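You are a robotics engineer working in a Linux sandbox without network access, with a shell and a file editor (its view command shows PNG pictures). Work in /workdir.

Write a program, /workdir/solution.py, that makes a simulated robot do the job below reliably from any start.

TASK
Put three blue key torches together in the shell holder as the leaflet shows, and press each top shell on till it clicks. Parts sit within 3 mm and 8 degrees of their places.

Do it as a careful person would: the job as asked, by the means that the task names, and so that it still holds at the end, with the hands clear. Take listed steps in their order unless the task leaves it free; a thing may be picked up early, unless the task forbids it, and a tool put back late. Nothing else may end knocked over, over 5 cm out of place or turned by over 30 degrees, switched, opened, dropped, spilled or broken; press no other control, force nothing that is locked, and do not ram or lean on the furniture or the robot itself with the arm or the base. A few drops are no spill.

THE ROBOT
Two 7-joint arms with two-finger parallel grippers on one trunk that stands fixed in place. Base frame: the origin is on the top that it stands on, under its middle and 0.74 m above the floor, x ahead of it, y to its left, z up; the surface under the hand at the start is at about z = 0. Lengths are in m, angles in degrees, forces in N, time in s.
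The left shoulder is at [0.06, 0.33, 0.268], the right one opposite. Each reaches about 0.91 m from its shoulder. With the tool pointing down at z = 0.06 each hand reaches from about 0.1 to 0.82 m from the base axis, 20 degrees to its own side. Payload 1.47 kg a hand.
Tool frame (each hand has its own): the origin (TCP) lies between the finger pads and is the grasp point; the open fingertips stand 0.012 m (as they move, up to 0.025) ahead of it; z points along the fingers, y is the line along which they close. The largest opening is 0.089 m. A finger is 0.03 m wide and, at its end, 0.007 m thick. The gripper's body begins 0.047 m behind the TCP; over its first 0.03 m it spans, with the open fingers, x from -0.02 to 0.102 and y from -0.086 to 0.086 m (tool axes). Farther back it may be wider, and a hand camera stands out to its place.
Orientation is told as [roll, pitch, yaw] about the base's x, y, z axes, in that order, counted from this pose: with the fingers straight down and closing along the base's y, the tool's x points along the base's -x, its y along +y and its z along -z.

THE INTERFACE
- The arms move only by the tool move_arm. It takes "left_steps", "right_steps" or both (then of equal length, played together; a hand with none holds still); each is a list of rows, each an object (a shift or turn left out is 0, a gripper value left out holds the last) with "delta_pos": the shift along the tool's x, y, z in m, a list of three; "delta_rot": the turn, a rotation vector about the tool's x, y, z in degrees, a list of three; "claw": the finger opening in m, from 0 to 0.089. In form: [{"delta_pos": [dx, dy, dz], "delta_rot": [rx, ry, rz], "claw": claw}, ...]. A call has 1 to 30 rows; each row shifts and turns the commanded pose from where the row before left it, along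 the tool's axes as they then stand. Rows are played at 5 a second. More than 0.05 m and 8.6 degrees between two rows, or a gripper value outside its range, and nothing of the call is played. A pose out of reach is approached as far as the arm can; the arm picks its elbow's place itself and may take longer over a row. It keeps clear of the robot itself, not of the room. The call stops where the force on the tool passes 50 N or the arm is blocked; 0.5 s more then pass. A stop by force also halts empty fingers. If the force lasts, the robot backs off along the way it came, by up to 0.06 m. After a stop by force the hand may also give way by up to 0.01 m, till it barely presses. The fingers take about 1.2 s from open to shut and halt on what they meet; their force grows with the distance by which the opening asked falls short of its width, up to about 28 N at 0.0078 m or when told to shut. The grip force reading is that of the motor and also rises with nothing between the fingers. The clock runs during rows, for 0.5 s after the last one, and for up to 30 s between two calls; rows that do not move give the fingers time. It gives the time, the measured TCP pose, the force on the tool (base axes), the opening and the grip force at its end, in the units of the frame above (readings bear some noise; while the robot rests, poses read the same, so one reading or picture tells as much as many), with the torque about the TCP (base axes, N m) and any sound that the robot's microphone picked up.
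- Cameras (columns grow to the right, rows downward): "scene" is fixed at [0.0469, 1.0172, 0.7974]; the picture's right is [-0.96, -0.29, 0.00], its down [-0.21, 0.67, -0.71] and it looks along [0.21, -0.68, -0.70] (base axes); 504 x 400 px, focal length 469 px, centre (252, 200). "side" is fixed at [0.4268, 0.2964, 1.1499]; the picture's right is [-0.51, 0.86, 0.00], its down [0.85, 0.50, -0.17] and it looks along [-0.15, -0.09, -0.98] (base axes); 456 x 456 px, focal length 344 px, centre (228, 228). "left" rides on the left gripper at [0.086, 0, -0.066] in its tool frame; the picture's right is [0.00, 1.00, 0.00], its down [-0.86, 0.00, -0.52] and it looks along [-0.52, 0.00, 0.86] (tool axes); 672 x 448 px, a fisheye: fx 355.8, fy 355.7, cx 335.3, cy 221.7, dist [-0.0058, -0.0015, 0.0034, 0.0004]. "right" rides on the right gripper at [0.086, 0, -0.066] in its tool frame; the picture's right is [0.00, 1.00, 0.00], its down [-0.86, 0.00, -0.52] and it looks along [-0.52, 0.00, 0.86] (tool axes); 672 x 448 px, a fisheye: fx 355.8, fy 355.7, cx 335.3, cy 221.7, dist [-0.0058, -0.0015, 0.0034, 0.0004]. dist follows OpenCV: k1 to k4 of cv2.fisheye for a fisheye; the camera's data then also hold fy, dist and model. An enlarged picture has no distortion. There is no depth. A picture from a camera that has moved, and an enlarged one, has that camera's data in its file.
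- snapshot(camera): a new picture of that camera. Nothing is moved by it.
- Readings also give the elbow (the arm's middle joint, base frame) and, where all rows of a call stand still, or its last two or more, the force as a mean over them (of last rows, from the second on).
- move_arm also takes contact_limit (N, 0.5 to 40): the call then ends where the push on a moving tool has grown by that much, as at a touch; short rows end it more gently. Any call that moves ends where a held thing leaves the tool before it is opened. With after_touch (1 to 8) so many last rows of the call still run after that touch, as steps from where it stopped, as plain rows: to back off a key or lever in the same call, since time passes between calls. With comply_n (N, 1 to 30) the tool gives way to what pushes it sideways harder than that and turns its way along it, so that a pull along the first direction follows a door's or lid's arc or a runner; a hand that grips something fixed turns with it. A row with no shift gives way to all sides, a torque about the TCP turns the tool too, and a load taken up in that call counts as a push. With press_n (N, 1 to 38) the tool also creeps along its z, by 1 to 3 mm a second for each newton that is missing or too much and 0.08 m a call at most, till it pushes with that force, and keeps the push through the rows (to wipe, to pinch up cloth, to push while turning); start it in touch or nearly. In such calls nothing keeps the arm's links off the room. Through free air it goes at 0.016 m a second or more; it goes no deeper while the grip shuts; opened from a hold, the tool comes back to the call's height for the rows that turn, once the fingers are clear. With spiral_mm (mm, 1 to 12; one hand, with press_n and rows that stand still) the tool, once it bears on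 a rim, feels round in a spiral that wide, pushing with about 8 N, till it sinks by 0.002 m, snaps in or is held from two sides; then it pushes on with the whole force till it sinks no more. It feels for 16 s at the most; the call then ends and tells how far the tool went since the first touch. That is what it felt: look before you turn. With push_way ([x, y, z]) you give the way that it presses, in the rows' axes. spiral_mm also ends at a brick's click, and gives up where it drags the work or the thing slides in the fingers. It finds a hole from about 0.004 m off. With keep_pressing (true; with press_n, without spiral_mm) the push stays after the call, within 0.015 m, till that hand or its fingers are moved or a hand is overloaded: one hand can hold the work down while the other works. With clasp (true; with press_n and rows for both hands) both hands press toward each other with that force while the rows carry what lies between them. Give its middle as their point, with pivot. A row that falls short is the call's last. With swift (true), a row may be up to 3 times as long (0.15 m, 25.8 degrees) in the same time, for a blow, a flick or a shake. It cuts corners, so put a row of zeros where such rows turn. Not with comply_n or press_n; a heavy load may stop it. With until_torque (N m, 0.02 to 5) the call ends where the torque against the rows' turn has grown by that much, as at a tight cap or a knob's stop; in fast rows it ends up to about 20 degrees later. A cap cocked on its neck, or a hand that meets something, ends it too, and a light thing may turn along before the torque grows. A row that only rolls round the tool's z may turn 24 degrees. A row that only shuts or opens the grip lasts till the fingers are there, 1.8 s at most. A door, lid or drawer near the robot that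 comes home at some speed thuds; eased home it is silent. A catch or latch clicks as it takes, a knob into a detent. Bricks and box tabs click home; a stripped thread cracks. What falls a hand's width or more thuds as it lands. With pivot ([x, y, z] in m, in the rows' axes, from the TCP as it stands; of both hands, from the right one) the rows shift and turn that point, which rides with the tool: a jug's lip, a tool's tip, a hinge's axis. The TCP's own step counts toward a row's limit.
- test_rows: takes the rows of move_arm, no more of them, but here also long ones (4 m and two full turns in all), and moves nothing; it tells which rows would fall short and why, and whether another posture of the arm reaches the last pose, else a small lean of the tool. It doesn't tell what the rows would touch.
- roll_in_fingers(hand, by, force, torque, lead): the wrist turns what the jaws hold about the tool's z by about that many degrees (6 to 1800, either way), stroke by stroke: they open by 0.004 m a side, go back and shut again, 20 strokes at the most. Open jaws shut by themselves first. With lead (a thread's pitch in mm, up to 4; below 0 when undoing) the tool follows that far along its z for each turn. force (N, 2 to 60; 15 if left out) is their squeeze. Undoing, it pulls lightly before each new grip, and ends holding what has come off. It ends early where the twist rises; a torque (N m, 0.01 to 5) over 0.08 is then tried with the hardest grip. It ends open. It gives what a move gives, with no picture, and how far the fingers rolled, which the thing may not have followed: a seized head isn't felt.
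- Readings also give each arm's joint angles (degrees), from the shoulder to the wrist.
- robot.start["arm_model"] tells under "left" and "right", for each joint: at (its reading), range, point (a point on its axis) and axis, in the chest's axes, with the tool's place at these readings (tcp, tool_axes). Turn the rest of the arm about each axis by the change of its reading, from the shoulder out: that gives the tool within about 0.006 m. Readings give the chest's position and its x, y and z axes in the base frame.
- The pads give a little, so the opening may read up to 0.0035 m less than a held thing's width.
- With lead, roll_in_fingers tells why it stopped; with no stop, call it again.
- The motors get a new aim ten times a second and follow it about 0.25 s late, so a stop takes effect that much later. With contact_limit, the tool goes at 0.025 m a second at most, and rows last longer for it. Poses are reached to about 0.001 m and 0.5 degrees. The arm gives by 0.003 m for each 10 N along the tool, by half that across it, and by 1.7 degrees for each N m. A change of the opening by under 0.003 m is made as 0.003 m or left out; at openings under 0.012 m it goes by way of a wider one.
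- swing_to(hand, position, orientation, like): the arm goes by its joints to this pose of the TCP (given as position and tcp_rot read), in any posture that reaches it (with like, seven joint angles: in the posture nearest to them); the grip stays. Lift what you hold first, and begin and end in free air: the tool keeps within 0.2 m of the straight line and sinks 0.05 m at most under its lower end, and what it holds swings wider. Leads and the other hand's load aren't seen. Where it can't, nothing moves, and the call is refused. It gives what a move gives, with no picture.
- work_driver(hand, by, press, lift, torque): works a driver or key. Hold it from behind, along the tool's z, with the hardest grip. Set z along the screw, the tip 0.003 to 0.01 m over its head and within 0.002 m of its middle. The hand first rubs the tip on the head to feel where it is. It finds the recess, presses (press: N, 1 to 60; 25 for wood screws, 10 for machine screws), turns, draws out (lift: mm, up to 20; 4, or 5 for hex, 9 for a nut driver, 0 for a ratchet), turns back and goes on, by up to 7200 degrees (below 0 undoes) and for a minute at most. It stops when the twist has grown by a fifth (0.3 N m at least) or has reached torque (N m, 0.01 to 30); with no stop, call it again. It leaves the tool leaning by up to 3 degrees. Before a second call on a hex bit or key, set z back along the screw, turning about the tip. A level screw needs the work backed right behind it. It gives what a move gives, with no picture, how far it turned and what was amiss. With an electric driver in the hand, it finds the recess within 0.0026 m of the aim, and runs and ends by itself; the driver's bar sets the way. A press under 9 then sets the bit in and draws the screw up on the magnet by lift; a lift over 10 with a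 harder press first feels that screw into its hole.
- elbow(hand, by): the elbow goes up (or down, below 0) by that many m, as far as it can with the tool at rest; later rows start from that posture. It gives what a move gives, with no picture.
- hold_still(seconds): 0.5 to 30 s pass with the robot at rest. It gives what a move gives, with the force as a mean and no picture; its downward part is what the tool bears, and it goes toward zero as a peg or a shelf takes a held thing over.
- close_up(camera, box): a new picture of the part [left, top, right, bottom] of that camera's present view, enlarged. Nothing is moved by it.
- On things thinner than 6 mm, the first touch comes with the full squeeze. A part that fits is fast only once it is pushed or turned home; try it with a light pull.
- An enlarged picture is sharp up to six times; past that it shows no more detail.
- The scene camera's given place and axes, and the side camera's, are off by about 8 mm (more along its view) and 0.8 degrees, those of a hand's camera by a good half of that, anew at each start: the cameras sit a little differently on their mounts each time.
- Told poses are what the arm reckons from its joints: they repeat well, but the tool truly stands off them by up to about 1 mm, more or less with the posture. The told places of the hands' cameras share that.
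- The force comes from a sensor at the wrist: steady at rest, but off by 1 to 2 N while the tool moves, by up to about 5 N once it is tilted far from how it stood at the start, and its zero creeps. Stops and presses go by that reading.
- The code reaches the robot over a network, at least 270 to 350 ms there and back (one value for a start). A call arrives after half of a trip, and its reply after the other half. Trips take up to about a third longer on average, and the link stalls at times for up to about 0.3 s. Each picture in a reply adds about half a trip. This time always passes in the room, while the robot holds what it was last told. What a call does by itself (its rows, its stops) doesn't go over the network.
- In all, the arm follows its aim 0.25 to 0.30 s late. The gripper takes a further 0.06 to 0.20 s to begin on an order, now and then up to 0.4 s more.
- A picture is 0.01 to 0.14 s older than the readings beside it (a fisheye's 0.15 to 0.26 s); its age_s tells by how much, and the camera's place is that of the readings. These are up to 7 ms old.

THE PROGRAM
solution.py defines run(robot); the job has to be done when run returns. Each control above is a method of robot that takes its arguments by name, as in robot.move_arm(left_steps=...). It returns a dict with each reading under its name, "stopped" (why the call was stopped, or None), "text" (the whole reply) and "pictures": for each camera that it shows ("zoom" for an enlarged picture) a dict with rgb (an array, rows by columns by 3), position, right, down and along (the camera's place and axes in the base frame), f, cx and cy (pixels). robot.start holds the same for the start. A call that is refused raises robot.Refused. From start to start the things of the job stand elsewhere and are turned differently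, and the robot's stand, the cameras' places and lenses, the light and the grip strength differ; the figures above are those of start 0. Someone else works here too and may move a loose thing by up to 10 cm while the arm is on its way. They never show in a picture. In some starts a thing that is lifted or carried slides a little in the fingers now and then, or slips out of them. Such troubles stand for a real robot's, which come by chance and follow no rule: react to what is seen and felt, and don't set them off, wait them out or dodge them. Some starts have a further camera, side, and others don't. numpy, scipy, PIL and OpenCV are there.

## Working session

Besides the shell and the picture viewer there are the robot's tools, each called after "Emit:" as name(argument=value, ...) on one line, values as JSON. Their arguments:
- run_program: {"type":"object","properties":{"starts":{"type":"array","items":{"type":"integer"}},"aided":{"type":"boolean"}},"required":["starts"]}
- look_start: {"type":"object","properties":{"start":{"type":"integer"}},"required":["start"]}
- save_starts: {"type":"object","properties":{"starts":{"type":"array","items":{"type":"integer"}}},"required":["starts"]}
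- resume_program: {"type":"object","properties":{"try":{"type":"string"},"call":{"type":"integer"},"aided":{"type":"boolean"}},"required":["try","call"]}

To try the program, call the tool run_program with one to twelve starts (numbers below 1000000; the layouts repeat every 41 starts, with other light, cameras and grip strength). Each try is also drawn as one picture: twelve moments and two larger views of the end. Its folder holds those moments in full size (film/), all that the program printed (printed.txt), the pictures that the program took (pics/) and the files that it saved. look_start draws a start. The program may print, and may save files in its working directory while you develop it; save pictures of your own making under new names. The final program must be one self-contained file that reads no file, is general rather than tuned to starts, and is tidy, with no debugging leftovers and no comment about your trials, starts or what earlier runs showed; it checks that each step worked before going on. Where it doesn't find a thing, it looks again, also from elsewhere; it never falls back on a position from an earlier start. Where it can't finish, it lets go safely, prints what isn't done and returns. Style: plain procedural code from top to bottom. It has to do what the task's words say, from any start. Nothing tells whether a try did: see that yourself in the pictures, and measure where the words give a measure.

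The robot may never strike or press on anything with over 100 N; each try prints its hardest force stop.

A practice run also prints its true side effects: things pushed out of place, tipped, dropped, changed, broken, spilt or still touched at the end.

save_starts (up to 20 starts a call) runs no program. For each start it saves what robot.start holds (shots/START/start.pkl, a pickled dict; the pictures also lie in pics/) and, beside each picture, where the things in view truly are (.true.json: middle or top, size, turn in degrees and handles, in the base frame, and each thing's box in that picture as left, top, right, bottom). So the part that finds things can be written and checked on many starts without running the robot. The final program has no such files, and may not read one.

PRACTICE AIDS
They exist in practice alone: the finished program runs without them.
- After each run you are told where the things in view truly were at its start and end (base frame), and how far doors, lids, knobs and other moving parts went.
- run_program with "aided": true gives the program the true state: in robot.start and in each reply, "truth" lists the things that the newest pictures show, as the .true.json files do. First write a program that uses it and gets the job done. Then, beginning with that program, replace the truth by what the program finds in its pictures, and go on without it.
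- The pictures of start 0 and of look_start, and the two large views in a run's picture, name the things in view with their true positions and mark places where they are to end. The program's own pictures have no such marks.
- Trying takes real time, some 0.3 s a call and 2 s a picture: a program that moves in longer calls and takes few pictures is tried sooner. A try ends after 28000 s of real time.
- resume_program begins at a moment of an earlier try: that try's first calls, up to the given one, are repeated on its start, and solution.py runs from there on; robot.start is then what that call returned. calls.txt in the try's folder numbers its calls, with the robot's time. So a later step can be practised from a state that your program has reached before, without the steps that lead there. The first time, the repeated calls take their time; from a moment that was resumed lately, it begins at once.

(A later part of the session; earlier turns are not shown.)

```bash
cd /workdir; sed -n 149,160p runs/067_start88/log.txt | sed 's/  */ /g; s/\[ /[/g' | cut -c1-170; sed -n 194,204p runs/067_start88/log.txt | sed 's/  */ /g; s/\[ /[/g' | cut -c1-170; grep -n "nest 1" runs/067_start88/log.txt | head -5 | cut -c1-100; sed -n 230,262p runs/067_start85/log.txt | sed 's/  */ /g; s/\[ /[/g' | cut -c1-200
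```

```text
cell module to 0 left price 14.07 relay
[58] look cell module left [422.84 207.39 15.26 -90.84 2.22 -12.18] moved [1.04 -0.9 -0.86 -0.9 0.7 -0.07] [0.83, 0.83, 0.3]
 lower 5 [0.08 0.1 5.55] [-0.32 -0.08 0.12] [0.2 -0.5 -0.1] 46.8
 lower 0 [-0.12 -0.4 -0.15] [0.34 0.24 -0.04] [0.4 -0.4 -0.2] 46.8
 gripped -0.15 37.6 [0.27 -0.42 0.38] [-0.32 -0.3 0.35]
 lower 5 [0.5 -0.22 5.69] [-0.27 0.43 -0.29] [1.2 -1.8 1.8] 30.4
 lower -6 [0. 0.48 5.49] [-0.37 0.33 -0.3 ] [0.4 -0.9 -0.4] 30.4
 laid cell module [234.91 187.46 13.11 -28.31 -105.36 100.83]
 opened 46.0 [0.41 -0.84 -0.16]
=== saved at call 230 cpu 72.57
cell module to 0 left price 0.0 
[59] look cell module left [239.47 528.53 -0.84 -0.18 0.31 58.37] moved [1.16 -0.48 -0.37 -0.03 0.03 -0.14] [0.88, 0.88, 0.57]
cell module to 1 right price 0.0 
[66] look cell module right [235.45 178.37 -0.14 0.2 -0.22 8.99] moved [-0.16 0.58 1.06 -0.1 0.05 0.06] [0.81, 0.81, 0.26]
 lower 5 [-0.19 -0.57 4.41] [-0.22 0.14 -0.01] [0.6 -0.6 0.2] 25.6
 lower 0 [-0.09 -0.17 0.01] [-0.12 0.14 -0.01] [0.6 -0.2 0.4] 25.6
 gripped 0.01 14.1 [0.52 -0.36 0.45] [0.01 0.53 0.51]
[67] held [-0.17 0.59 0.07 -0.07 0.77 0.06] 0.8 gap 14.1
 grip off 0 0.1 0.74
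[68] nest 1 [0.56 -2.79 -2.14 -0.55 0.11 2.32] 0.26
 GIVING UP THIS GRIP
 lower 5 [-0.39 -0.45 5.08] [-0.12 -0.17 -0.07] [0.5 -0.3 0.4] 14.1
 lower -6 [-0.59 -0.55 0.08] [-0.02 -0.17 -0.07] [0.4 -0.1 1. ] 14.1
97:[47]   nest 1 [-0.29  0.24 -1.24  0.52 -0.01 -0.3 ] 0.76
102:[48]   nest 1 [ 0.37  0.84 -0.57  0.16 -0.32 -0.23] 0.7
201:[68]   nest 1 [ 0.56 -2.79 -2.14 -0.55  0.11  2.32] 0.26
215:[71]   nest 1 [ 0.42 -2.45 -2.05 -0.39 -0.14  2.36] 0.25
229:[74]   nest 1 [ 0.15 -2.71 -2.39 -0.88 -0.44  2.51] 0.26
[78] [79] identify pale [426. 281.] [('cell', (0.23)), ('cell', (0.2)), ('cell', (0.17)), ('cell', (0.16)), ('cell', (0.16)), ('cell', (0.15)), ('cell', (0.22)), ('cell', (0.18)), ('cell', (0.16)), ('
[80] [81] identify pale [346.43 258.17] [('cell', (0.35)), ('cell', (0.3)), ('cell', (0.29)), ('cell', (0.22)), ('cell', (0.22)), ('cell', (0.19)), ('cell', (0.2)), ('cell', (0.19)), ('cell', (0.16)),
[82] identify pale [423.53 254.72] [('cell', (0.21)), ('cell', (0.21)), ('cell', (0.19)), ('cell', (0.21)), ('cell', (0.16)), ('cell', (0.16)), ('cell', (0.2)), ('cell', (0.18)), ('cell', (0.16)), ('c
[83] identify pale [511.06 187.58] [('cell', (0.15)), ('cell', (0.14)), ('cell', (0.14)), ('cell', (0.41)), ('cell', (0.4)), ('cell', (0.23)), ('cell', (0.26)), ('cell', (0.24)), ('cell', (0.21)), ('c
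[84] [85] identify pale [291.46 567.77] [('cell', (0.11)), ('cell', (0.09)), ('cell', (0.08)), ('cell', (0.17)), ('cell', (0.1)), ('cell', (0.09)), ('cell', (0.09)), ('cell', (0.08)), ('cell', (0.08))
[86] [87] identify pale [424.79 175.46] [('cell', (0.19)), ('cell', (0.19)), ('cell', (0.17)), ('cell', (0.56)), ('cell', (0.33)), ('cell', (0.25)), ('cell', (0.61)), ('cell', (0.43)), ('cell', (0.25)
 found cell module [429.81 158.46 15.97 -74.9 67.01 -73.52] -89.99 0.61
cell module to 2 left price 12.06 relay
 unwind left None [-75.4, -41.5, 97.6, 133.4, 53.5, 56.0, 76.5] [423.21 -24.8 74.32 294.67 -1.18 0. ]
[88] look cell module left [427.97 161.96 14.55 -69.72 69.41 -69.49] moved [-3.65 1.05 -1.82 0.89 0.03 6.13] [0.37, 0.34, 0.34]
[89] [90] identify pale [512.8 188.59] [('cell', (0.32)), ('cell', (0.28)), ('cell', (0.25)), ('cell', (0.58)), ('cell', (0.53)), ('cell', (0.51)), ('cell', (0.56)), ('cell', (0.56)), ('cell', (0.55))
[91] identify pale [425.5 255.78] [('cell', (0.44)), ('cell', (0.43)), ('cell', (0.42)), ('cell', (0.4)), ('cell', (0.29)), ('cell', (0.22)), ('cell', (0.34)), ('cell', (0.32)), ('cell', (0.29)), ('ce
[92] identify pale [424.55 338.01] [('cell', (0.24)), ('cell', (0.21)), ('cell', (0.19)), ('cell', (0.6)), ('cell', (0.51)), ('cell', (0.37)), ('cell', (0.4)), ('cell', (0.38)), ('cell', (0.35)), ('ce
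 found cell module [446.23 344.4 16.75 68.84 -69.57 -68.69] -89.91 0.6
 TRUE [([376.0, 268.0, 24.0], -1.0, 0), ([522.0, 189.0, 13.0], -178.0, 90), ([378.0, 187.0, 24.0], 0.0, 0)]
=== saved at call 343 cpu 119.35
cell module to 2 left price 12.96 relay
[93] look cell module left [456.75 350.05 17.59 74.58 -74.39 -66.26] moved [-5.63 0.91 -10.53 6.95 -0.35 -1.06] [0.2, 0.53, 0.42]
=== saved at call 345 cpu 121.64
cell module to 2 left price 7.56 relay
[94] look cell module left [431.74 345.97 17.53 73.69 73.98 66.31] moved [4.17 3. 24.81 0.69 -178.45 20.63] [0.16, 0.37, 0.37]
[95] [96] identify pale [373.5 346.66] [('cell', (0.23)), ('cell', (0.23)), ('cell', (0.19)), ('cell', (0.22)), ('cell', (0.21)), ('cell', (0.18)), ('cell', (0.24)), ('cell', (0.23)), ('cell', (0.18))
[97] identify pale [424.69 204.61] [('cell', (0.32)), ('cell', (0.32)), ('cell', (0.25)), ('cell', (0.45)), ('cell', (0.4)), ('cell', (0.28)), ('cell', (0.49)), ('cell', (0.33)), ('cell', (0.29)), ('c
[98] identify pale [514.46 188.53] [('cell', (0.23)), ('cell', (0.2)), ('cell', (0.16)), ('cell', (0.4)), ('cell', (0.3)), ('cell', (0.29)), ('cell', (0.29)), ('cell', (0.27)), ('cell', (0.26)), ('cel
[99] [100] [101] confirm [524.64 180.09 14.86 -19.12 117.6 124.9 ] 0.56 0.35 rise -8.07 turned 4.14
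 confirm [525.23 180.07 28.06 -91.34 -8.46 -6.99] 0.49 0.5 rise 0.04 turned 22.13
 confirm [522.99 197.46 16.41 3.17 123. -126.1 ] 0.49 0.43 rise 0.41 turned 15.07
 confirm [518.57 179.45 16.04 -92.29 1.68 2.09] 0.56 0.42 rise -12.8 turned 9.96
 confirm [527.76 179.8 18.49 -36.37 107.59 107.51] 0.51 0.6 rise 7.63 turned 1.63
hunt cell module [514.46 188.53 18. ] 20 [(0.46), (0.15), (0.26), (0.56)] [527.23 179.74 26.12 -36.37 107.59 107.51]
 TRUE [([376.0, 268.0, 24.0], -1.0, 0), ([522.0, 189.0, 13.0], -178.0, 90), ([378.0, 187.0, 24.0], 0.0, 0)]
=== saved at call 357 cpu 132.46
 asked left [286.21 -30.8 46.1 212.9 0.73 58. ] 17.85 29.9 13.78 left hand would fall short: row 1, 2, 3, 4 (row 1: the arm can't take that pose from this posture; short by 0.008 m and 4.0 degrees; an
```

```bash
cd /workdir; wc -l src/*; cat tools/build.sh; cat dev/drop.py; cat dev/first.py; cat dev/one.py
```

```text
   62 src/00_head.py
   84 src/10_mesh.py
  138 src/15_models.py
  215 src/20_fit.py
  109 src/30_motion.py
   75 src/40_look.py
  200 src/45_room.py
  358 src/50_find.py
  192 src/60_grip.py
  343 src/70_handle.py
  117 src/80_main.py
 1893 total
#!/bin/bash
# build.sh [-r run_dir call] [dev files...]
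cd /workdir
R=""
if [ "$1" = "-r" ]; then R="$2"; C="$3"; shift 3; fi
cat src/[0-8]*.py "$@" > solution.py
if [ -n "$R" ]; then
  F=runs/$R/world_$C.pkl; [ -f $F ] || F=runs/$R/world.pkl
  printf "\nRESUME_CALL = $C\nRESUME_WORLD = '%s'\n" "$(base64 -w0 $F)" >> solution.py
fi
python -m py_compile solution.py && wc -l solution.py

DROP_RATE = 0.6
RNG = np.random.default_rng(int(time.time() * 1000) % 100000)
DROPPED = {}
HELD = [None]
_take = take
def take(world, thing, way):
    HELD[0] = thing['kind']
    return _take(world, thing, way)
_play = play
def play(arm, rows, **options):
    if len(arm['load']) and len(rows) >= 5 and not options and 45 < arm['pose'][2, 3] < 130 and all('claw' not in r for r in rows) \
            and norm(np.sum([r['delta_pos'][:2] for r in rows], 0)) > 0.04 and RNG.random() < DROP_RATE and DROPPED.get(HELD[0], 0) < globals().get('DROPS', {}).get(HELD[0], 1):
        DROPPED[HELD[0]] = DROPPED.get(HELD[0], 0) + 1
        k = int(RNG.integers(max(len(rows) - 5, 0), len(rows) - 1)) if RNG.random() < 0.5 else int(RNG.integers(0, len(rows) - 1))
        gap = arm['gap']
        rows = [dict(r) for r in rows[:k + 4]]
        rows[k]['claw'] = min(gap + 14, 88) / 1000
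        _play(arm, rows)
        _play(arm, [{'claw': max(gap - 8, 0) / 1000}, {}])
        arm['aim'] = arm['pose']
        trace('  FORCED DROP', HELD[0], arm['pose'][:3, 3])
        return 'dropped'
    return _play(arm, rows, **options)
_find_again = find_again
def find_again(world, arm, thing):
    _find_again(world, arm, thing)
    trace('  TRUE', [(np.round(np.array(t.get('centre', t.get('middle', [0]))) * 1000).tolist(), t.get('yaw'), t.get('tilt')) for t in TRUTH[0] or [] if thing['kind'].split()[0] in t['name']])
LIMIT[0] = 4200

_run = run
def run(robot):
    try:
        if 'RESUME_CALL' in globals():
            world = resumed(robot)
            assemble(world)
            finish(world)
        else:
            _run(Counted(robot))
    except TimeoutError:
        print('DEV TIME LIMIT')

def run(robot):
    world = resumed(robot)
    for k in range(STEPS):
        kind = next(kind for kind in globals().get('ONLY', KINDS) if nests_lacking(world, kind))
        advance(world, kind)
```

```bash
cd /workdir; cat src/00_head.py src/70_handle.py
```

```text
"""Assemble three key torches in the shell holder.

Lengths are in mm and angles in degrees, except at the robot's interface.
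A pose is a 4 x 4 matrix. A torch's frame has x along the lamp's axis towards
the mouth, y towards the finger hole, and z = 0 under its bottom shell.
"""
from functools import lru_cache
from itertools import islice, product

import cv2
import numpy as np
from scipy import ndimage
from scipy.optimize import least_squares
from scipy.spatial import KDTree
from scipy.spatial.transform import Rotation

# ------------------------------------------------------------------ poses


def shift(x=0.0, y=0.0, z=0.0):
    pose = np.eye(4)
    pose[:3, 3] = x, y, z
    return pose


def turn(x=0.0, y=0.0, z=0.0):
    """The pose that turns by this rotation vector."""
    pose = np.eye(4)
    pose[:3, :3] = cv2.Rodrigues(np.radians([x, y, z], dtype=float))[0]
    return pose


def pose_from(six):
    return shift(*six[:3]) @ turn(*six[3:6])


def six_of(pose):
    return np.r_[pose[:3, 3], Rotation.from_matrix(pose[:3, :3]).as_rotvec(degrees=True)]


def inverse(pose):
    return np.linalg.inv(pose)


def apply(pose, points):
    return np.asarray(points, float) @ pose[:3, :3].T + pose[:3, 3]


def yaw_of(pose):
    return np.degrees(np.arctan2(pose[1, 0], pose[0, 0]))


def norm(vectors):
    return np.linalg.norm(vectors, axis=-1)


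def gap_between(a, b):
    """Distance and angle between two poses."""
    six = six_of(inverse(a) @ b)
    return norm(six[:3]), norm(six[3:])




# ------------------------------------------------------------------ taking a part


def lower(arm, goal, heights, step=1.5):
    """Go down to the goal by way of these heights over it, till something is met. Returns the height left.

    The force reading wavers as the tool moves, so a touch where none is due counts only the second time.
    """
    for height in heights:
        if all(arm['pose'][2, 3] > goal[2, 3] + height and move(arm, [drawn_back(goal, height)], step, contact_limit=3)
               for _ in range(1 + (height >= 0))):
            break
    trace('    lower', heights[-1], arm['pose'][:3, 3] - goal[:3, 3], six_of(inverse(goal) @ arm['pose'])[3:], arm['force'], arm['gap'])
    return arm['pose'][2, 3] - goal[2, 3]


def rise(arm):
    move(arm, [drawn_back(arm['aim'], 5), drawn_back(arm['aim'], 14), clear_above(arm, arm['aim'], arm['gap'])], 12)


def holds(way):
    return way['width'] - 4.5 < way['arm']['gap'] < way['span'] + 2.5


def let_go(way, slack=5):
    arm = way['arm']
    set_fingers(arm, max(way['span'], arm['gap']) + slack)
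    trace('  opened', arm['gap'], arm['force'])
    arm['load'] = arm['load'][:0]
    rise(arm)


def look_again(world, arm, thing):
    """Measure a loose part from close by. Returns how far it lies from where it was thought to be, or None."""
    model, leeway = KINDS[thing['kind']]['model'], PERCHED if thing.get('perched') else ON_MAT
    view = close_view(arm, points_of(thing), 12)
    results = [refine(model, [screened(view, neighbours(world, thing))], pose, leeway, (0.4, 0.2))
               for reach, swing, count in ((4, 5, 1), (12, 180, 2))
               for pose, _ in locate(model, view, thing['pose'], reach, swing, leeway, count)]
    pose, found = max(results, key=lambda result: result[1] + 0.05 * (result is results[0]))
    trace('  look', thing['kind'], arm['hand'], six_of(pose), 'moved', six_of(inverse(thing['pose']) @ pose), [round(float(f), 2) for p, f in results])
    if found < 0.42:
        return None
    off = max(gap_between(thing['pose'], pose))
    thing['pose'] = pose
    return off


def take(world, thing, way):
    """Look at the part again, grip it and lift it. Returns whether the hand holds it."""
    arm, tool = way['arm'], thing['pose'] @ way['pose']
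    if not travel(world, arm, clear_above(arm, tool, way['gap']), min(way['gap'] + 20, WIDEST)):
        arm['failed'] += [tool, tool]
        return False
    off = look_again(world, arm, thing)
    if off is None:
        arm['failed'].append(tool)
        find_again(world, arm, thing)
    if off is None or off > 5:
        return False
    tool = thing['pose'] @ way['pose']
    move(arm, [drawn_back(tool, 30)], claw=way['gap'])
    left = lower(arm, tool, (14, 5), 4)
    if lowest(tool, way['width']) < 3.5 and left < 6.5:
        # So near the mat, its height is felt.
        over = lowest(tool, arm['gap']) - points_of(thing)[:, 2].min()
        left = lower(arm, tool, (-9,), 2) + over
        move(arm, [raised(tool, left)])
    elif left < 6.5:
        left = lower(arm, tool, (0,), 2.5)
    arrived = left < 3.5 and norm((arm['pose'] - tool)[:2, 3]) < 2.5
    if arrived:
        set_fingers(arm, max(way['width'] - 8, 0))
    trace('  gripped', left, arm['gap'], arm['force'], arm['pose'][:3, 3] - tool[:3, 3])
    if not (arrived and holds(way)):
        trace('  GRIP FAILED')
        arm['failed'].append(tool)
        let_go(way, way['gap'] - max(way['span'], arm['gap']))
        return False
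    way.update(taken=arm['pose'], held=inverse(arm['pose']) @ thing['pose'])
    arm['load'] = apply(way['held'], KINDS[thing['kind']]['model']['points'])
    thing['perched'] = False
    rise(arm)
    return still_held(world, thing, way)


def still_held(world, thing, way):
    """Whether the part is still between the fingers; if it isn't, it is looked for."""
    arm = way['arm']
    thing['pose'] = arm['pose'] @ way['held']
    if holds(way):
        return True
    trace('  LOST', thing['kind'], six_of(thing['pose']), arm['gap'], arm['text'][:200].split('\n')[0], arm['text'][-60:].split('\n')[-1])
    let_go(way)
    find_again(world, arm, thing)
    return False


def measure_held(thing, way):
    """See how the part lies in the fingers now. Returns whether it was seen.

    Along the line of sight, a small part's place is hardly told by the picture.
    """
    arm, model = way['arm'], KINDS[thing['kind']]['model']
    thing['pose'] = arm['pose'] @ way['held']
    views = [close_view(arm, points_of(thing), 8)]
    tips = shift(apply(way['held'], middle_of(model))[0], 0, tip_ahead(way['width']) - 4)
    x, _, z = (tips - arm['eye'])[:3, 3]
    axes = arm['pose'] @ tips @ turn(y=np.degrees(np.arctan2(x, z)))
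    for slides, tilts in (((0, 2, -2, 4, -4), (0,)), ((0, 2.5, -2.5, 5, -5, 8, -8), (0, 12, -12, 24, -24))):
        guesses = [axes @ shift(x) @ turn(y=tilt) @ inverse(axes) @ thing['pose'] for x in slides for tilt in tilts]
        pose, found = best_fit(model, views, guesses, (3, 1, size_of(model) ** 2 / 500, 2, 8, 2), axes)
        trace('  held', six_of(inverse(thing['pose']) @ pose), found, 'gap', arm['gap'])
        if found > 0.56:
            break
    if found > 0.4:
        thing['pose'], way['held'] = pose, inverse(arm['pose']) @ pose
    return found > 0.4


def lay_down(world, thing, way, seat):
    """Put the held part on a free place of the table, or else back where it was taken."""
    arm = way['arm']
    for seats in ([seat], [seat], [], [], None):
        stop = None if seats is None else stop_for(world, thing, way, seats)
        if stop is None and seats is not None:
            continue
        tool = way['taken'] if stop is None else stop @ way['release']
        if travel(world, arm, clear_above(arm, tool, arm['gap']), step=25):
            if not move(arm, [drawn_back(tool, 30)], 12) and lower(arm, tool, (12, 5), 4) < 7:
                lower(arm, tool, (-6,), 2)
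        if not still_held(world, thing, way):
            return
        if stop is None or gap_between(arm['pose'], tool)[0] < 22:
            trace('  laid', thing['kind'], six_of(thing['pose']))
            if stop is not None:
                thing['pose'] = stop @ way['rest']
            let_go(way)
            return
        trace('  STOP FAILED')
        arm['failed'] += [tool, tool]
        rise(arm)


# ------------------------------------------------------------------ putting a part in

IN_NEST = (2, 2, 1.5, 0.4, 0.4, 1.5)
# For each kind of part: how far over its seat it meets the first thing that could stop it, how low in
# the torch the fingertips can go, how far it may drop into its seat, and how far it may sit off the pads' place.
SEATING = {
    'bottom shell': (9, 1, 3, 6), 'cell module': (6, RIM, 3, 4), 'reflector': (8, RIM, 4.5, 5),
    'button': (4, RIM, 3.3, 1.5), 'swivel ring': (4, 2, 0, 6), 'top shell': (4, RIM - 3, 0, 6)}
# Where to aim beside the seat, along and across the part, in one try after another.
NUDGES = [(0, 0), (0, 0.5), (0, -0.5), (0, 0), (-0.7, 0), (0.7, 0)]


def vantage(world, thing, way, seat, points):
    """A pose near the seat, with the tool turned as for it, from which the camera sees these points."""
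    arm = way['arm']
    above = clear_above(arm, seat @ way['pose'], arm['gap'])
    choices = []
    for x in (0, -20, -40, -60):
        for y in (0, 35, -35, 70, -70):
            tool = above @ shift(x, y)
            if in_reach(arm, tool, 3) and room_left(world, apply(tool, np.vstack([hand_points(60), arm['load']]))) > 6:
                view = screened(dict(outlook(arm, tool), **arm['lens']), [dict(thing, pose=tool @ way['held'])])
                choices.append((share_in_sight(view, points) - np.hypot(x, y) / 400, tool))
    return max(choices, key=lambda choice: choice[0], default=(0, above))[1]


def measure_nest(world, view, nest):
    """The pose of the torch in this nest: that of its bottom shell, or of the outline printed for it; or None."""
    parts = parts_in(world, nest)
    shell = parts.pop('bottom shell', None)
    model, pose = (KINDS['bottom shell']['model'], shell['pose']) if shell else (NEST, nest_pose(world, nest))
    guesses = [pose @ shift(x, y) for x, y in ((0, 0), (2, 0), (-2, 0), (0, 1.6), (0, -1.6))]
    seen, found = best_fit(model, [screened(view, parts.values())], guesses, IN_NEST)
    trace('  nest', nest, six_of(inverse(nest_pose(world, nest)) @ seen), found)
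    if found < 0.4:
        return None
    if shell:
        shell['pose'] = seen
    return seen


def unrolled(kind, pose):
    """A pose in a part's frame, less its roll about the torch's axis if the part may turn freely about that."""
    return turn(x=-np.degrees(np.arctan(pose[2, 1] / pose[1, 1])) * (kind in ('reflector', 'swivel ring'))) @ pose


def height_to_spare(thing, way):
    """How far over its seat the part will be when the fingertips meet the torch; None if the grip has gone astray."""
    kind, grip = thing['kind'], unrolled(thing['kind'], inverse(way['held']))
    _, floor, drop, leeway = SEATING[kind]
    askew = kind == 'swivel ring' and abs(way['held'][1, 2]) > 0.09
    spare = max(floor - apply(KINDS[kind]['seat'] @ grip, hand_points(way['width']))[:, 2].min(), 0)
    slide = (apply(grip, [0, 0, 25]) - apply(way['pose'], [0, 0, 25]))[0]
    trace('  grip off', spare, slide, gap_between(grip, way['pose'])[1])
    return None if askew or spare > drop or not -6 < slide < leeway or gap_between(grip, way['pose'])[1] > 16 else spare


def put_in(world, thing, way, nest):
    """Lower the held part into its seat and let go. If it won't go in, it is laid on the table."""
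    arm, kind = way['arm'], thing['kind']
    torch = nest_pose(world, nest)
    outline = apply(torch, NEST['points'])
    for nudge in NUDGES:
        arrived = travel(world, arm, vantage(world, thing, way, torch @ KINDS[kind]['seat'], outline), step=25)
        if not still_held(world, thing, way):
            return
        if not arrived:
            arm['failed'].append(torch @ KINDS[kind]['seat'] @ way['pose'])
            break
        spare = height_to_spare(thing, way) if measure_held(thing, way) else None
        seen = measure_nest(world, screened(close_view(arm, outline, 8), [thing]), nest)
        if spare is None or seen is None:
            break
        seat = seen @ KINDS[kind]['seat']
        tool, entry = seat @ shift(*nudge) @ unrolled(kind, inverse(way['held'])), SEATING[kind][0]
        move(arm, [at_height(tool, arm['pose'][2, 3]), raised(tool, entry + 14)], 15)
        if not still_held(world, thing, way):
            return
        left = lower(arm, tool, (entry + 8, entry + 4.5, entry + 1.5), 3)
        if left < entry + 3:
            left = lower(arm, tool, (-3,))
        trace('  left', kind, left, 'spare', spare, 'nudge', nudge)
        if kind == 'cell module' and spare + 1.6 < left < entry + 3:
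            play(arm, [{}] * 5, press_n=6, spiral_mm=3)
            arm['aim'] = arm['pose']
            left = arm['pose'][2, 3] - tool[2, 3]
            trace('  SPIRAL', arm['pose'][:3, 3] - tool[:3, 3], arm['force'], [l for l in arm['text'].split('\n') if ':' not in l[:28]])
        if left < spare + (2.9 if kind == 'top shell' else 1.6) or not holds(way):
            if kind == 'top shell' and holds(way):
                thing['clicked'] = push(arm, 12)
            thing.update(pose=seat, nest=nest)
            let_go(way, 2.4 if kind == 'button' else 5)
            return
        trace('  STUCK')
        rise(arm)
    trace('  GIVING UP THIS GRIP')
    way.update(release_for(kind, inverse(way['held']), way['width']))
    lay_down(world, thing, way, torch @ KINDS[kind]['seat'])


def push(arm, force):
    """Press down from where the tool touches, up to this force. Returns whether that clicked.

    The arm yields by turning at its shoulder. It is aimed along that turn, or the fingers would drag the work.
    """
    x, y, z = arm['pose'][:3, 3] - arm['shoulder']
    start = arm['pose']
    move(arm, [shift(*force * np.array([x * z, y * z, -x * x - y * y]) / (x * x + y * y)) @ arm['pose']], 1.6, contact_limit=force)
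    heard = ' '.join(line for line in arm['text'].splitlines() if line.startswith('heard'))
    trace('  pressed', force, six_of(inverse(start) @ arm['pose']), arm['force'], heard, arm['text'].split('\n')[0], [l for l in arm['text'].split('\n') if 'stopped' in l])
    return 'snap' in heard or 'click' in heard


def press_shut(world, arm, nest):
    """Press the top shell on with the shut fingertips. One that won't click is taken off again."""
    top = parts_in(world, nest)['top shell']
    yaw = 180 * round((yaw_of(arm['pose'] @ DOWN) - yaw_of(top['pose'])) / 180)
    for x, force in ((-6, 32), (-6, 38), (-24, 38), (24, 38)):
        tool = top['pose'] @ hand_pose(x, 1.65, 2 * RIM + tip_ahead(0), yaw)
        travel(world, arm, clear_above(arm, raised(tool, 8), 0), 0)
        move(arm, [raised(tool, 9)])
        lower(arm, tool, (-4,))
        top['clicked'] = push(arm, force) or top.get('clicked')
        rise(arm)
        if top['clicked']:
            true_up(world, arm, nest)
            return
    trace('  NO CLICK')
    seat = top['pose']
    top.update(pose=raised(seat, 3), perched=True)
    del top['nest']
    for way in ways_to_take(world, top, other_grips('top shell', top['pose']))[:1]:
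        if take(world, top, way):
            lay_down(world, top, way, seat)


def true_up(world, arm, nest):
    """Closing a torch can swing its ring aside. If it did, the fingers bring the ring back in line."""
    top, ring = (parts_in(world, nest)[kind] for kind in ('top shell', 'swivel ring'))
    twist = polar(arm, arm['pose'])[3]
    for pitch in (31, 20, 10):
        travel(world, arm, lookout(world, arm, apply(top['pose'], [-30, 0, RIM]), 150, twist, pitch), WIDEST)
        view = close_view(arm, np.vstack([points_of(top), points_of(ring)]), 6)
        guesses = [top['pose'] @ shift(0, y) for y in (0, 1.6, -1.6)]
        pose, found = best_fit(KINDS['top shell']['model'], [view], guesses, IN_NEST)
        if found > 0.42:
            top['pose'] = pose
        ring['pose'] = top['pose'] @ KINDS['swivel ring']['seat']
        guesses = [ring['pose'] @ shift(17) @ turn(z=yaw) @ shift(-17) for yaw in (0, 4, -4, 8, -8)]
        trace('  top', six_of(inverse(nest_pose(world, nest)) @ pose), found)
        pose, found = best_fit(KINDS['swivel ring']['model'], [screened(view, [top])], guesses, (2, 2, 1, 4, 4, 6))
        trace('  ring', six_of(inverse(ring['pose']) @ pose), found)
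        if found > 0.42 and abs(apply(inverse(ring['pose']) @ pose, [-8.2, 0, 0])[1]) < 1.9:
            return
        trace('  RING ASKEW')
        for way in ways_to_take(world, ring, seat_grips('swivel ring'))[:1]:
            tool = ring['pose'] @ way['pose']
            if travel(world, way['arm'], clear_above(way['arm'], tool, 46), 46):
                if lower(way['arm'], tool, (14, 0), 4) < 3:
                    set_fingers(way['arm'], way['width'])
                let_go(way, 10)


def sits(world, thing, view):
    """Measure a part of a torch, and return whether it is in its place."""
    part, alone = KINDS[thing['kind']], thing['kind'] == 'bottom shell'
    torch = nest_pose(world, thing['nest']) if alone else parts_in(world, thing['nest'])['bottom shell']['pose']
    seat = torch @ part['seat']
    guesses = [thing['pose']] + [raised(seat, z) for z in (3, 6)]
    pose, found = best_fit(part['model'], [screened(view, neighbours(world, thing))], guesses, (2, 2, 2, 4, 4, 4))
    distance, angle = gap_between(shift(), unrolled(thing['kind'], inverse(seat) @ pose))
    good = found > 0.42 and (distance < 6 and angle < 3 if alone else distance < 2.6 and angle < 6)
    trace('  check', thing['kind'], six_of(inverse(seat) @ pose), found, '' if good else 'BAD')
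    if found > 0.42:
        thing['pose'] = pose
    return good


def inspect(world, arm, nest):
    """Return whether the parts of this open torch sit in their places; those that don't count as loose again."""
    parts = parts_in(world, nest)
    doubted = [thing for thing in parts.values() if thing['kind'] != 'bottom shell' or len(parts) == 1]
    twist = polar(arm, arm['pose'])[3]
    for again in (0, 1, 2):
        target = np.mean([points_of(thing).mean(0) for thing in doubted], 0)
        travel(world, arm, lookout(world, arm, target, 165, twist + again * (60 if twist < 180 else -60), 10 * again), WIDEST)
        view = close_view(arm, np.vstack([points_of(thing) for thing in parts.values()]), 6)
        measure_nest(world, view, nest)
        doubted = [thing for thing in doubted
                   if not sits(world, thing, close_view(arm, points_of(thing), 10) if again else view)]
        if not doubted:
            return True
    for thing in doubted:
        trace('  MISPLACED', thing['kind'])
        thing['perched'] = True
        del thing['nest']
    return False
```

```bash
cd /workdir; cat src/80_main.py
```

```text
# ------------------------------------------------------------------ the job


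def loose_parts(world, kind):
    return [thing for thing in world['things'] if thing['kind'] == kind and 'nest' not in thing]


def next_move(world, loose, nests):
    """The one of these parts that is easiest to bring to one of these nests, the way and the nest; or None.

    Where no grip serves at both ends, the way has a stop on the table.
    """
    kind = loose[0]['kind']
    seats = {nest: nest_pose(world, nest) @ KINDS[kind]['seat'] for nest in nests}
    moves = []
    for thing in loose:
        ways = [(direct_way(world, thing, seat), nest) for nest, seat in seats.items()]
        ways = [(way, nest) for way, nest in ways if way]
        moves += [(way['price'] + len(ways) + 3 * thing.get('tries', 0), thing, way, nest) for way, nest in ways]
    for _, thing, way, nest in sorted(moves, key=lambda move: move[0]):
        if allowed(world, thing, way):
            return thing, way, nest
    for skews in ((0,), (10, -10, 20, -20, 30, -30)):
        relays = [(thing, way) for thing in loose
                  for way in ways_to_take(world, thing, other_grips(kind, thing['pose'], skews))[:40]]
        relays.sort(key=lambda relay: relay[1]['price'] + 3 * relay[0].get('tries', 0))
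        for thing, way in islice((relay for relay in relays if allowed(world, *relay)), 12):
            for nest in nests:
                if stop_for(world, thing, way, [seats[nest]]) is not None:
                    return thing, way, nest
    return None


def nests_lacking(world, kind):
    """The nests that hold all the parts before this kind, and not this one."""
    before = list(KINDS)[:list(KINDS).index(kind)]
    held = [parts_in(world, nest) for nest in range(3)]
    return [nest for nest in range(3) if kind not in held[nest] and all(other in held[nest] for other in before)]


def advance(world, kind):
    """Bring one part of this kind nearer to its seat. Returns whether there was anything to try."""
    if not loose_parts(world, kind):
        seek(world, world['arms'][0], kind, world['holder'][:3, 3], np.inf)
    loose = loose_parts(world, kind)
    on_holder = [thing for thing in loose if floor_under(world, points_of(thing).mean(0)) and thing.get('tries', 0) < 4]
    choices = (next_move(world, group, nests_lacking(world, kind)) for group in (on_holder, loose) if group)
    choice = next(filter(None, choices), None)
    if choice is None:
        trace('NO WAY', kind)
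        return False
    thing, way, nest = choice
    trace(kind, 'to', nest, way['arm']['hand'], 'price', way['price'], 'relay' * ('release' in way))
    if kind == 'top shell' and 'release' not in way and not inspect(world, way['arm'], nest):
        return True
    thing['tries'] = thing.get('tries', 0) + 1
    if take(world, thing, way):
        if 'release' in way:
            lay_down(world, thing, way, nest_pose(world, nest) @ KINDS[kind]['seat'])
            thing['tries'] -= 1
        else:
            put_in(world, thing, way, nest)
    if 'nest' in thing and kind == 'top shell':
        press_shut(world, way['arm'], nest)
    elif 'nest' in thing:
        inspect(world, way['arm'], nest)
    save_world(world)
    return True


def forget(world, kind):
    """Forget the loose parts of this kind and the grips that failed, so that they are seen and tried afresh."""
    world['things'] = [thing for thing in world['things'] if thing['kind'] != kind or 'nest' in thing]
    for arm in world['arms']:
        arm['failed'] = []


def assemble(world):
    """Put in the parts, kind after kind, going back to any that has left its seat."""
    moves_left = dict.fromkeys(KINDS, 24)
    while True:
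        kind = next((kind for kind in KINDS if moves_left[kind] > 0 and nests_lacking(world, kind)), None)
        if kind is None:
            return
        moves_left[kind] -= 1
        if not advance(world, kind):
            moves_left[kind] -= 8
            forget(world, kind)
            survey(world, True)


def finish(world):
    """Put down what a hand still holds, take the hands clear, and tell what isn't done."""
    for arm in world['arms']:
        if len(arm['load']):
            lower(arm, at_height(arm['pose'], 0), (-1,), 3)
            let_go(dict(arm=arm, span=0))
    for arm in world['arms']:
        park(world, arm)
    for nest in range(3):
        lacking = [kind for kind in KINDS if kind not in parts_in(world, nest)]
        if lacking:
            print('Not done: torch %d lacks its %s.' % (nest + 1, ', '.join(lacking)))


def run(robot):
    world = dict(arms=[new_arm(robot, hand) for hand in ('left', 'right')], things=[], trays=[], holder=None, leaflet=None)
    try:
        if take_stock(world):
            assemble(world)
        else:
            print('Not done: the holder was not found.')
    except robot.Refused as refusal:
        print('Stopped, as the robot refused a call:', refusal)
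    finish(world)
```

```bash
cd /workdir; cat src/60_grip.py
```

```text
# ------------------------------------------------------------------ choosing a grip

# Where the fingertips' middle is on a part, the tool's yaws, and the part's width there. With these
# grips the fingers keep clear of the torch as the part is put in; the first yaw gives the better view.
SEAT_GRIPS = {
    'bottom shell': (-13, 3.3, 7, (0, 180), 44.4),
    'cell module': (-6, -1.85, 10.5, (0, 180), 13.9),
    'reflector': (9, 0, -1.3, (0, 180), 27.8),
    'button': (-14, 0.05, 2.0, (180, 0), 11.9),
    'swivel ring': (-8.2, 0, -4, (0, 180), 29.8),
    'top shell': (-13, 3.3, RIM + 0.3, (0, 180), 44.4),
}
# Grips that only serve to lay a part down anew: a point between the pads, the part's axis along which
# they close, its width there and a price.
OTHER_GRIPS = {
    'bottom shell': [((-13, 3.3, 11), 1, 44.4, 0), ((33, 0, 11), 1, 32.7, 3)],
    'cell module': [((-4, -1.85, 9), 1, 13.9, 0), ((-2, 2, 9), 0, 32, 0.5), ((-4, -1, 8.9), 2, 17.85, 0)],
    'reflector': [((9, 0, 0), 1, 27.8, 0), ((0, 0, 0), 0, 21.7, 1)],
    'button': [((0, 0.05, 3.8), 1, 11.9, 0), ((0, -1.1, 3.8), 0, 13.1, 1), ((0, 0, 3.8), 2, 7.55, 0)],
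    'swivel ring': [((-8.2, 0, 0), 1, 29.8, 0)],
    'top shell': [((-13, 3.3, 21), 1, 44.4, 0), ((33, 0, 21), 1, 32.7, 3)],
}
# Upright with the middle of the pads or an end of them, or leaning with their lower corner: lean, offset, price.
STANCES = [(0, 0, 0), (0, 10, 0.7), (0, -10, 0.7)] + [(lean * sign, -11 * sign, lean / 20)
                                                      for lean in (12, 24, 36, 48, 58) for sign in (1, -1)]


def seat_grips(kind):
    """The ring lies aslant on the table, so it has a grip that leans as much."""
    x, y, z, yaws, width = SEAT_GRIPS[kind]
    return [dict(pose=shift(x, y, z) @ turn(y=lean) @ hand_pose(0, 0, tip_ahead(width), yaw), width=width, span=width,
                 play=2.2, price=0.8 * (kind == 'button' and yaw != yaws[0]) + lean / 20)
            for yaw in yaws for lean in (0, 6)[:1 + (kind == 'swivel ring')]]


def quarter_turns(kind, pose):
    """How far a part at this pose is tipped from its usual way of lying."""
    usual = KINDS[kind]['downs'][0]
    return np.degrees(np.arccos(np.clip(-pose[2, :3] @ usual / norm(usual), -1, 1))) / 90


def lowest(tool, gap):
    """The height of the fingertips, or that of the hand's body less a margin."""
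    points = hand_points(gap)
    return (apply(tool, points)[:, 2] - 6 * (points[:, 2] < -20)).min()


def release_for(kind, grip, width):
    """The tool's pose that puts down a part in this grip as low and as near to its usual lie as can be, and its lie.

    A shell can be stood on one end, to topple the right way. With the tool nearly level, the wrist would meet the table.
    """
    options = []
    for down in KINDS[kind]['downs']:
        rest = lying(kind, down)
        for tilt in (0, 10, -10, 20, -20) + (40, -40, 60, -60, 70, -70) * kind.endswith('shell'):
            tool = grounded(kind, turn(*tilt * (rest @ grip)[:3, 1]) @ rest) @ grip
            drop, level = max(0.3 - lowest(tool, width), 0), max(tool[2, 2] + 0.45, 0)
            options.append(dict(release=raised(tool, drop), rest=rest,
                                price=5 * quarter_turns(kind, rest) + abs(tilt) / 15 + drop / 3 + 40 * level))
    return min(options, key=lambda option: option['price'])


def span_of(kind, pose, tool, width):
    """How wide the fingers must be to come down on both sides of a part at this pose."""
    part, fingers = apply(pose, KINDS[kind]['model']['cloud']), apply(tool, hand_points(width))
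    along = np.cross(tool[:3, 1], [0, 0, 1])
    reach = fingers[fingers[:, 2] < max(part[:, 2].max(), fingers[:, 2].min()) + 3] @ along
    between = part[(part @ along > reach.min() - 2) & (part @ along < reach.max() + 2)]
    return np.max(2 * np.abs((between - tool[:3, 3]) @ tool[:3, 1]), initial=width)


def other_grips(kind, pose, skews=(0,)):
    """Grips for a part that lies at this pose, each with the way to put it down again.

    A grip that begins askew turns the part as the fingers close; the reflector's thin rim tends to turn the wrong way.
    """
    grips, floor = [], apply(pose, KINDS[kind]['model']['points'])[:, 2].min()
    for twin in KINDS[kind]['twins'][:1 if quarter_turns(kind, pose) < 0.2 else None]:
        for point, axis, width, price in OTHER_GRIPS[kind]:
            across, middle = (pose @ twin)[:3, axis], apply(pose @ twin, point)
            frame = turn(z=np.degrees(np.arctan2(-across[0], across[1])))
            frame = shift(*middle) @ frame @ turn(x=np.degrees(np.arcsin(np.clip(across[2], -1, 1))))
            for half, (lean, offset, extra) in product((0, 180) * bool(abs(across[2]) < 0.72), STANCES):
                tips = frame @ shift(z=-2 - 4 * np.cos(np.radians(lean))) @ turn(z=half) @ turn(y=lean) @ shift(offset)
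                square = tips @ DOWN @ shift(z=-tip_ahead(width))
                sunk = max(floor + 0.3 - lowest(square, width), 0)
                way = release_for(kind, inverse(pose @ twin) @ raised(square, sunk), width)
                for skew in skews * bool(sunk < 7):
                    tool = shift(*middle) @ turn(z=skew) @ shift(*-middle) @ raised(square, sunk)
                    awry = 4 * abs(across[2]) + abs(skew) / (3 if (kind, axis) == ('reflector', 1) else 15)
                    grips.append(dict(way, pose=inverse(pose) @ tool, width=width, span=span_of(kind, pose, tool, width),
                                      play=5 - sunk, price=way['price'] + price + extra + awry))
    return sorted((grip for grip in grips if grip['span'] < WIDEST - 12), key=lambda grip: grip['price'])


def obstacles(world, but):
    """Points all over the holder, the tray and every part but this one."""
    clouds = [apply(thing['pose'], KINDS[thing['kind']]['model']['cloud']) for thing in world['things'] if thing is not but]
    return np.vstack(clouds + [apply(world['holder'], HOLDER_BODY)] + [apply(tray, TRAY) for tray in world['trays']])


def around(points, place):
    """Those of the points that a hand at this place could meet."""
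    return points[norm(points[:, :2] - place[:2]) < 150]


def posture_price(world, arm, tool, gap):
    """How awkward this pose of the tool is for the arm; infinite where it can't take it."""
    above = drawn_back(tool, 50)
    if not (in_reach(arm, tool, 3) and in_reach(arm, above, 3)):
        return np.inf
    sight = np.linspace((above @ arm['eye'])[:3, 3], tool[:3, 3], 12)
    room = room_left(world, np.vstack([sight] + [apply(drawn_back(tool, z), hand_points(gap)) for z in (0, 17, 34, 50)]))
    failures = sum(max(gap_between(at_height(pose, tool[2, 3]), tool)) < 10 for pose in arm['failed'])
    radius, bearing, *_ = polar(arm, tool)
    sideways = abs(apply(turn(z=-bearing), tool[:3, 2])[1])
    cramped = radius < 230 or not -80 < bearing * arm['side'] < 115 or sideways > 0.6 or not in_reach(arm, tool, 12)
    price = max(0, 20 - room) / 5 + 3 * (room < 4) + cramped + 0.5 * arm['parked'] + 4 * failures
    return np.inf if room < 1 or failures > 1 else price


def ways_to_take(world, thing, grips):
    """The arms, grips and openings with which the part can be taken as it lies, the cheapest first."""
    near = around(obstacles(world, thing), thing['pose'][:3, 3])
    ways = []
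    for grip in grips:
        tool = thing['pose'] @ grip['pose']
        sunk = max(points_of(thing)[:, 2].min() + 0.3 - lowest(tool, grip['width']), 0)
        arms = [arm for arm in world['arms'] if in_reach(arm, tool) and sunk <= max(grip['play'], 0.1)]
        options = [(np.inf, 0, 0)]
        for lift, slack in product((0, 2, 4), (12, 6, 3)):
            extra = lift + 12 / slack - 1
            if arms and lift <= max(grip['play'], 0) and extra < min(options)[0]:
                pose, gap = raised(tool, sunk + lift), grip['span'] + slack
                room = clearance(near, pose, grip['width'], gap)
                tight = max(4 - room, 0) / 2 + max(14 - room_left(world, apply(pose, hand_points(gap))), 0) * gap / 40
                options += [(extra + tight + 4 * (room < 1), lift, slack)] * bool(room > -1)
        price, lift, slack = min(options)
        pose, gap = raised(tool, sunk + lift), grip['span'] + slack
        ways += [dict(grip, arm=arm, gap=gap, pose=inverse(thing['pose']) @ pose,
                      price=grip['price'] + price + posture_price(world, arm, pose, gap)) for arm in arms if price < np.inf]
    return sorted((way for way in ways if way['price'] < np.inf), key=lambda way: way['price'])


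def allowed(world, thing, way):
    """Whether the arm can come in to this grip. Where that is in doubt, the robot is asked."""
    arm, tool = way['arm'], thing['pose'] @ way['pose']
    if posture_price(world, arm, tool, way['gap']) < 0.6:
        return True
    make_way(world, arm)
    above = clear_above(arm, tool, way['gap'])
    poses = path(arm, route(world, arm, above, CARRY, way['gap']) or [above])
    poses = poses[::-(len(poses) // 21 + 1)][::-1] + [drawn_back(tool, height) for height in (30, 24, 19, 14, 9, 5, 0)]
    rows = rows_through(arm['aim'], poses)
    rows[0]['claw'] = way['gap'] / 1000
    text = arm['robot'].test_rows(**{arm['hand'] + '_steps': rows})['text']
    trace('   asked', arm['hand'], polar(arm, tool), way['width'], way['gap'], way['price'], text[:160])
    return 'fall short' not in text or ('another posture' in text and 'body' not in text)


def direct_way(world, thing, seat):
    """The best way to take the part so that the same grip serves at its seat, or None."""
    grips = seat_grips(thing['kind']) if quarter_turns(thing['kind'], thing['pose']) < 0.2 else []
    ways = [dict(way, price=way['price'] + posture_price(world, way['arm'], seat @ way['pose'], way['gap']))
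            for way in ways_to_take(world, thing, grips)]
    return min((way for way in ways if way['price'] < 6), key=lambda way: way['price'], default=None)


def stop_for(world, thing, way, seats):
    """A free place to lay the part that is held in this way, from where it can go on towards the seats; or None."""
    kind, tipped = thing['kind'], quarter_turns(thing['kind'], way['rest'])
    spots = np.stack(np.meshgrid(np.arange(130, 500, 20.0), np.arange(-300, 700, 20.0), [0]), -1).reshape(-1, 1, 3)
    others = dict(world, things=[other for other in world['things'] if other is not thing])
    cloud = obstacles(world, thing)
    room = np.minimum(KDTree(cloud[:, :2]).query(spots[:, 0, :2])[0], room_left(world, spots) - 70)
    spots = spots[room > size_of(KINDS[kind]['model']) + 20, 0]
    spots = spots[np.argsort(sum(norm(spots - pose[:3, 3]) for pose in [thing['pose']] + seats))]
    righting = [grip for grip in other_grips(kind, way['rest']) if quarter_turns(kind, grip['rest']) < tipped - 0.3
                ][:6] if tipped > 0.2 else []
    for spot, yaw in product(spots[::3], (0, 45, -45, 90, -90, 135, -135, 180)):
        place = shift(*spot) @ turn(z=yaw_of(world['holder']) + yaw)
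        tool, laid = place @ way['release'], dict(kind=kind, pose=place @ way['rest'])
        if (posture_price(world, way['arm'], tool, way['gap']) < 1
                and clearance(around(cloud, spot), tool, way['width'], way['gap']) > 3):
            onward = [next(iter(ways_to_take(others, laid, righting)), None) if righting else direct_way(others, laid, seat)
                      for seat in seats]
            if all(step and step['price'] < (righting[0]['price'] if righting else 0) + 1.6 for step in onward):
                return place
    return None
```

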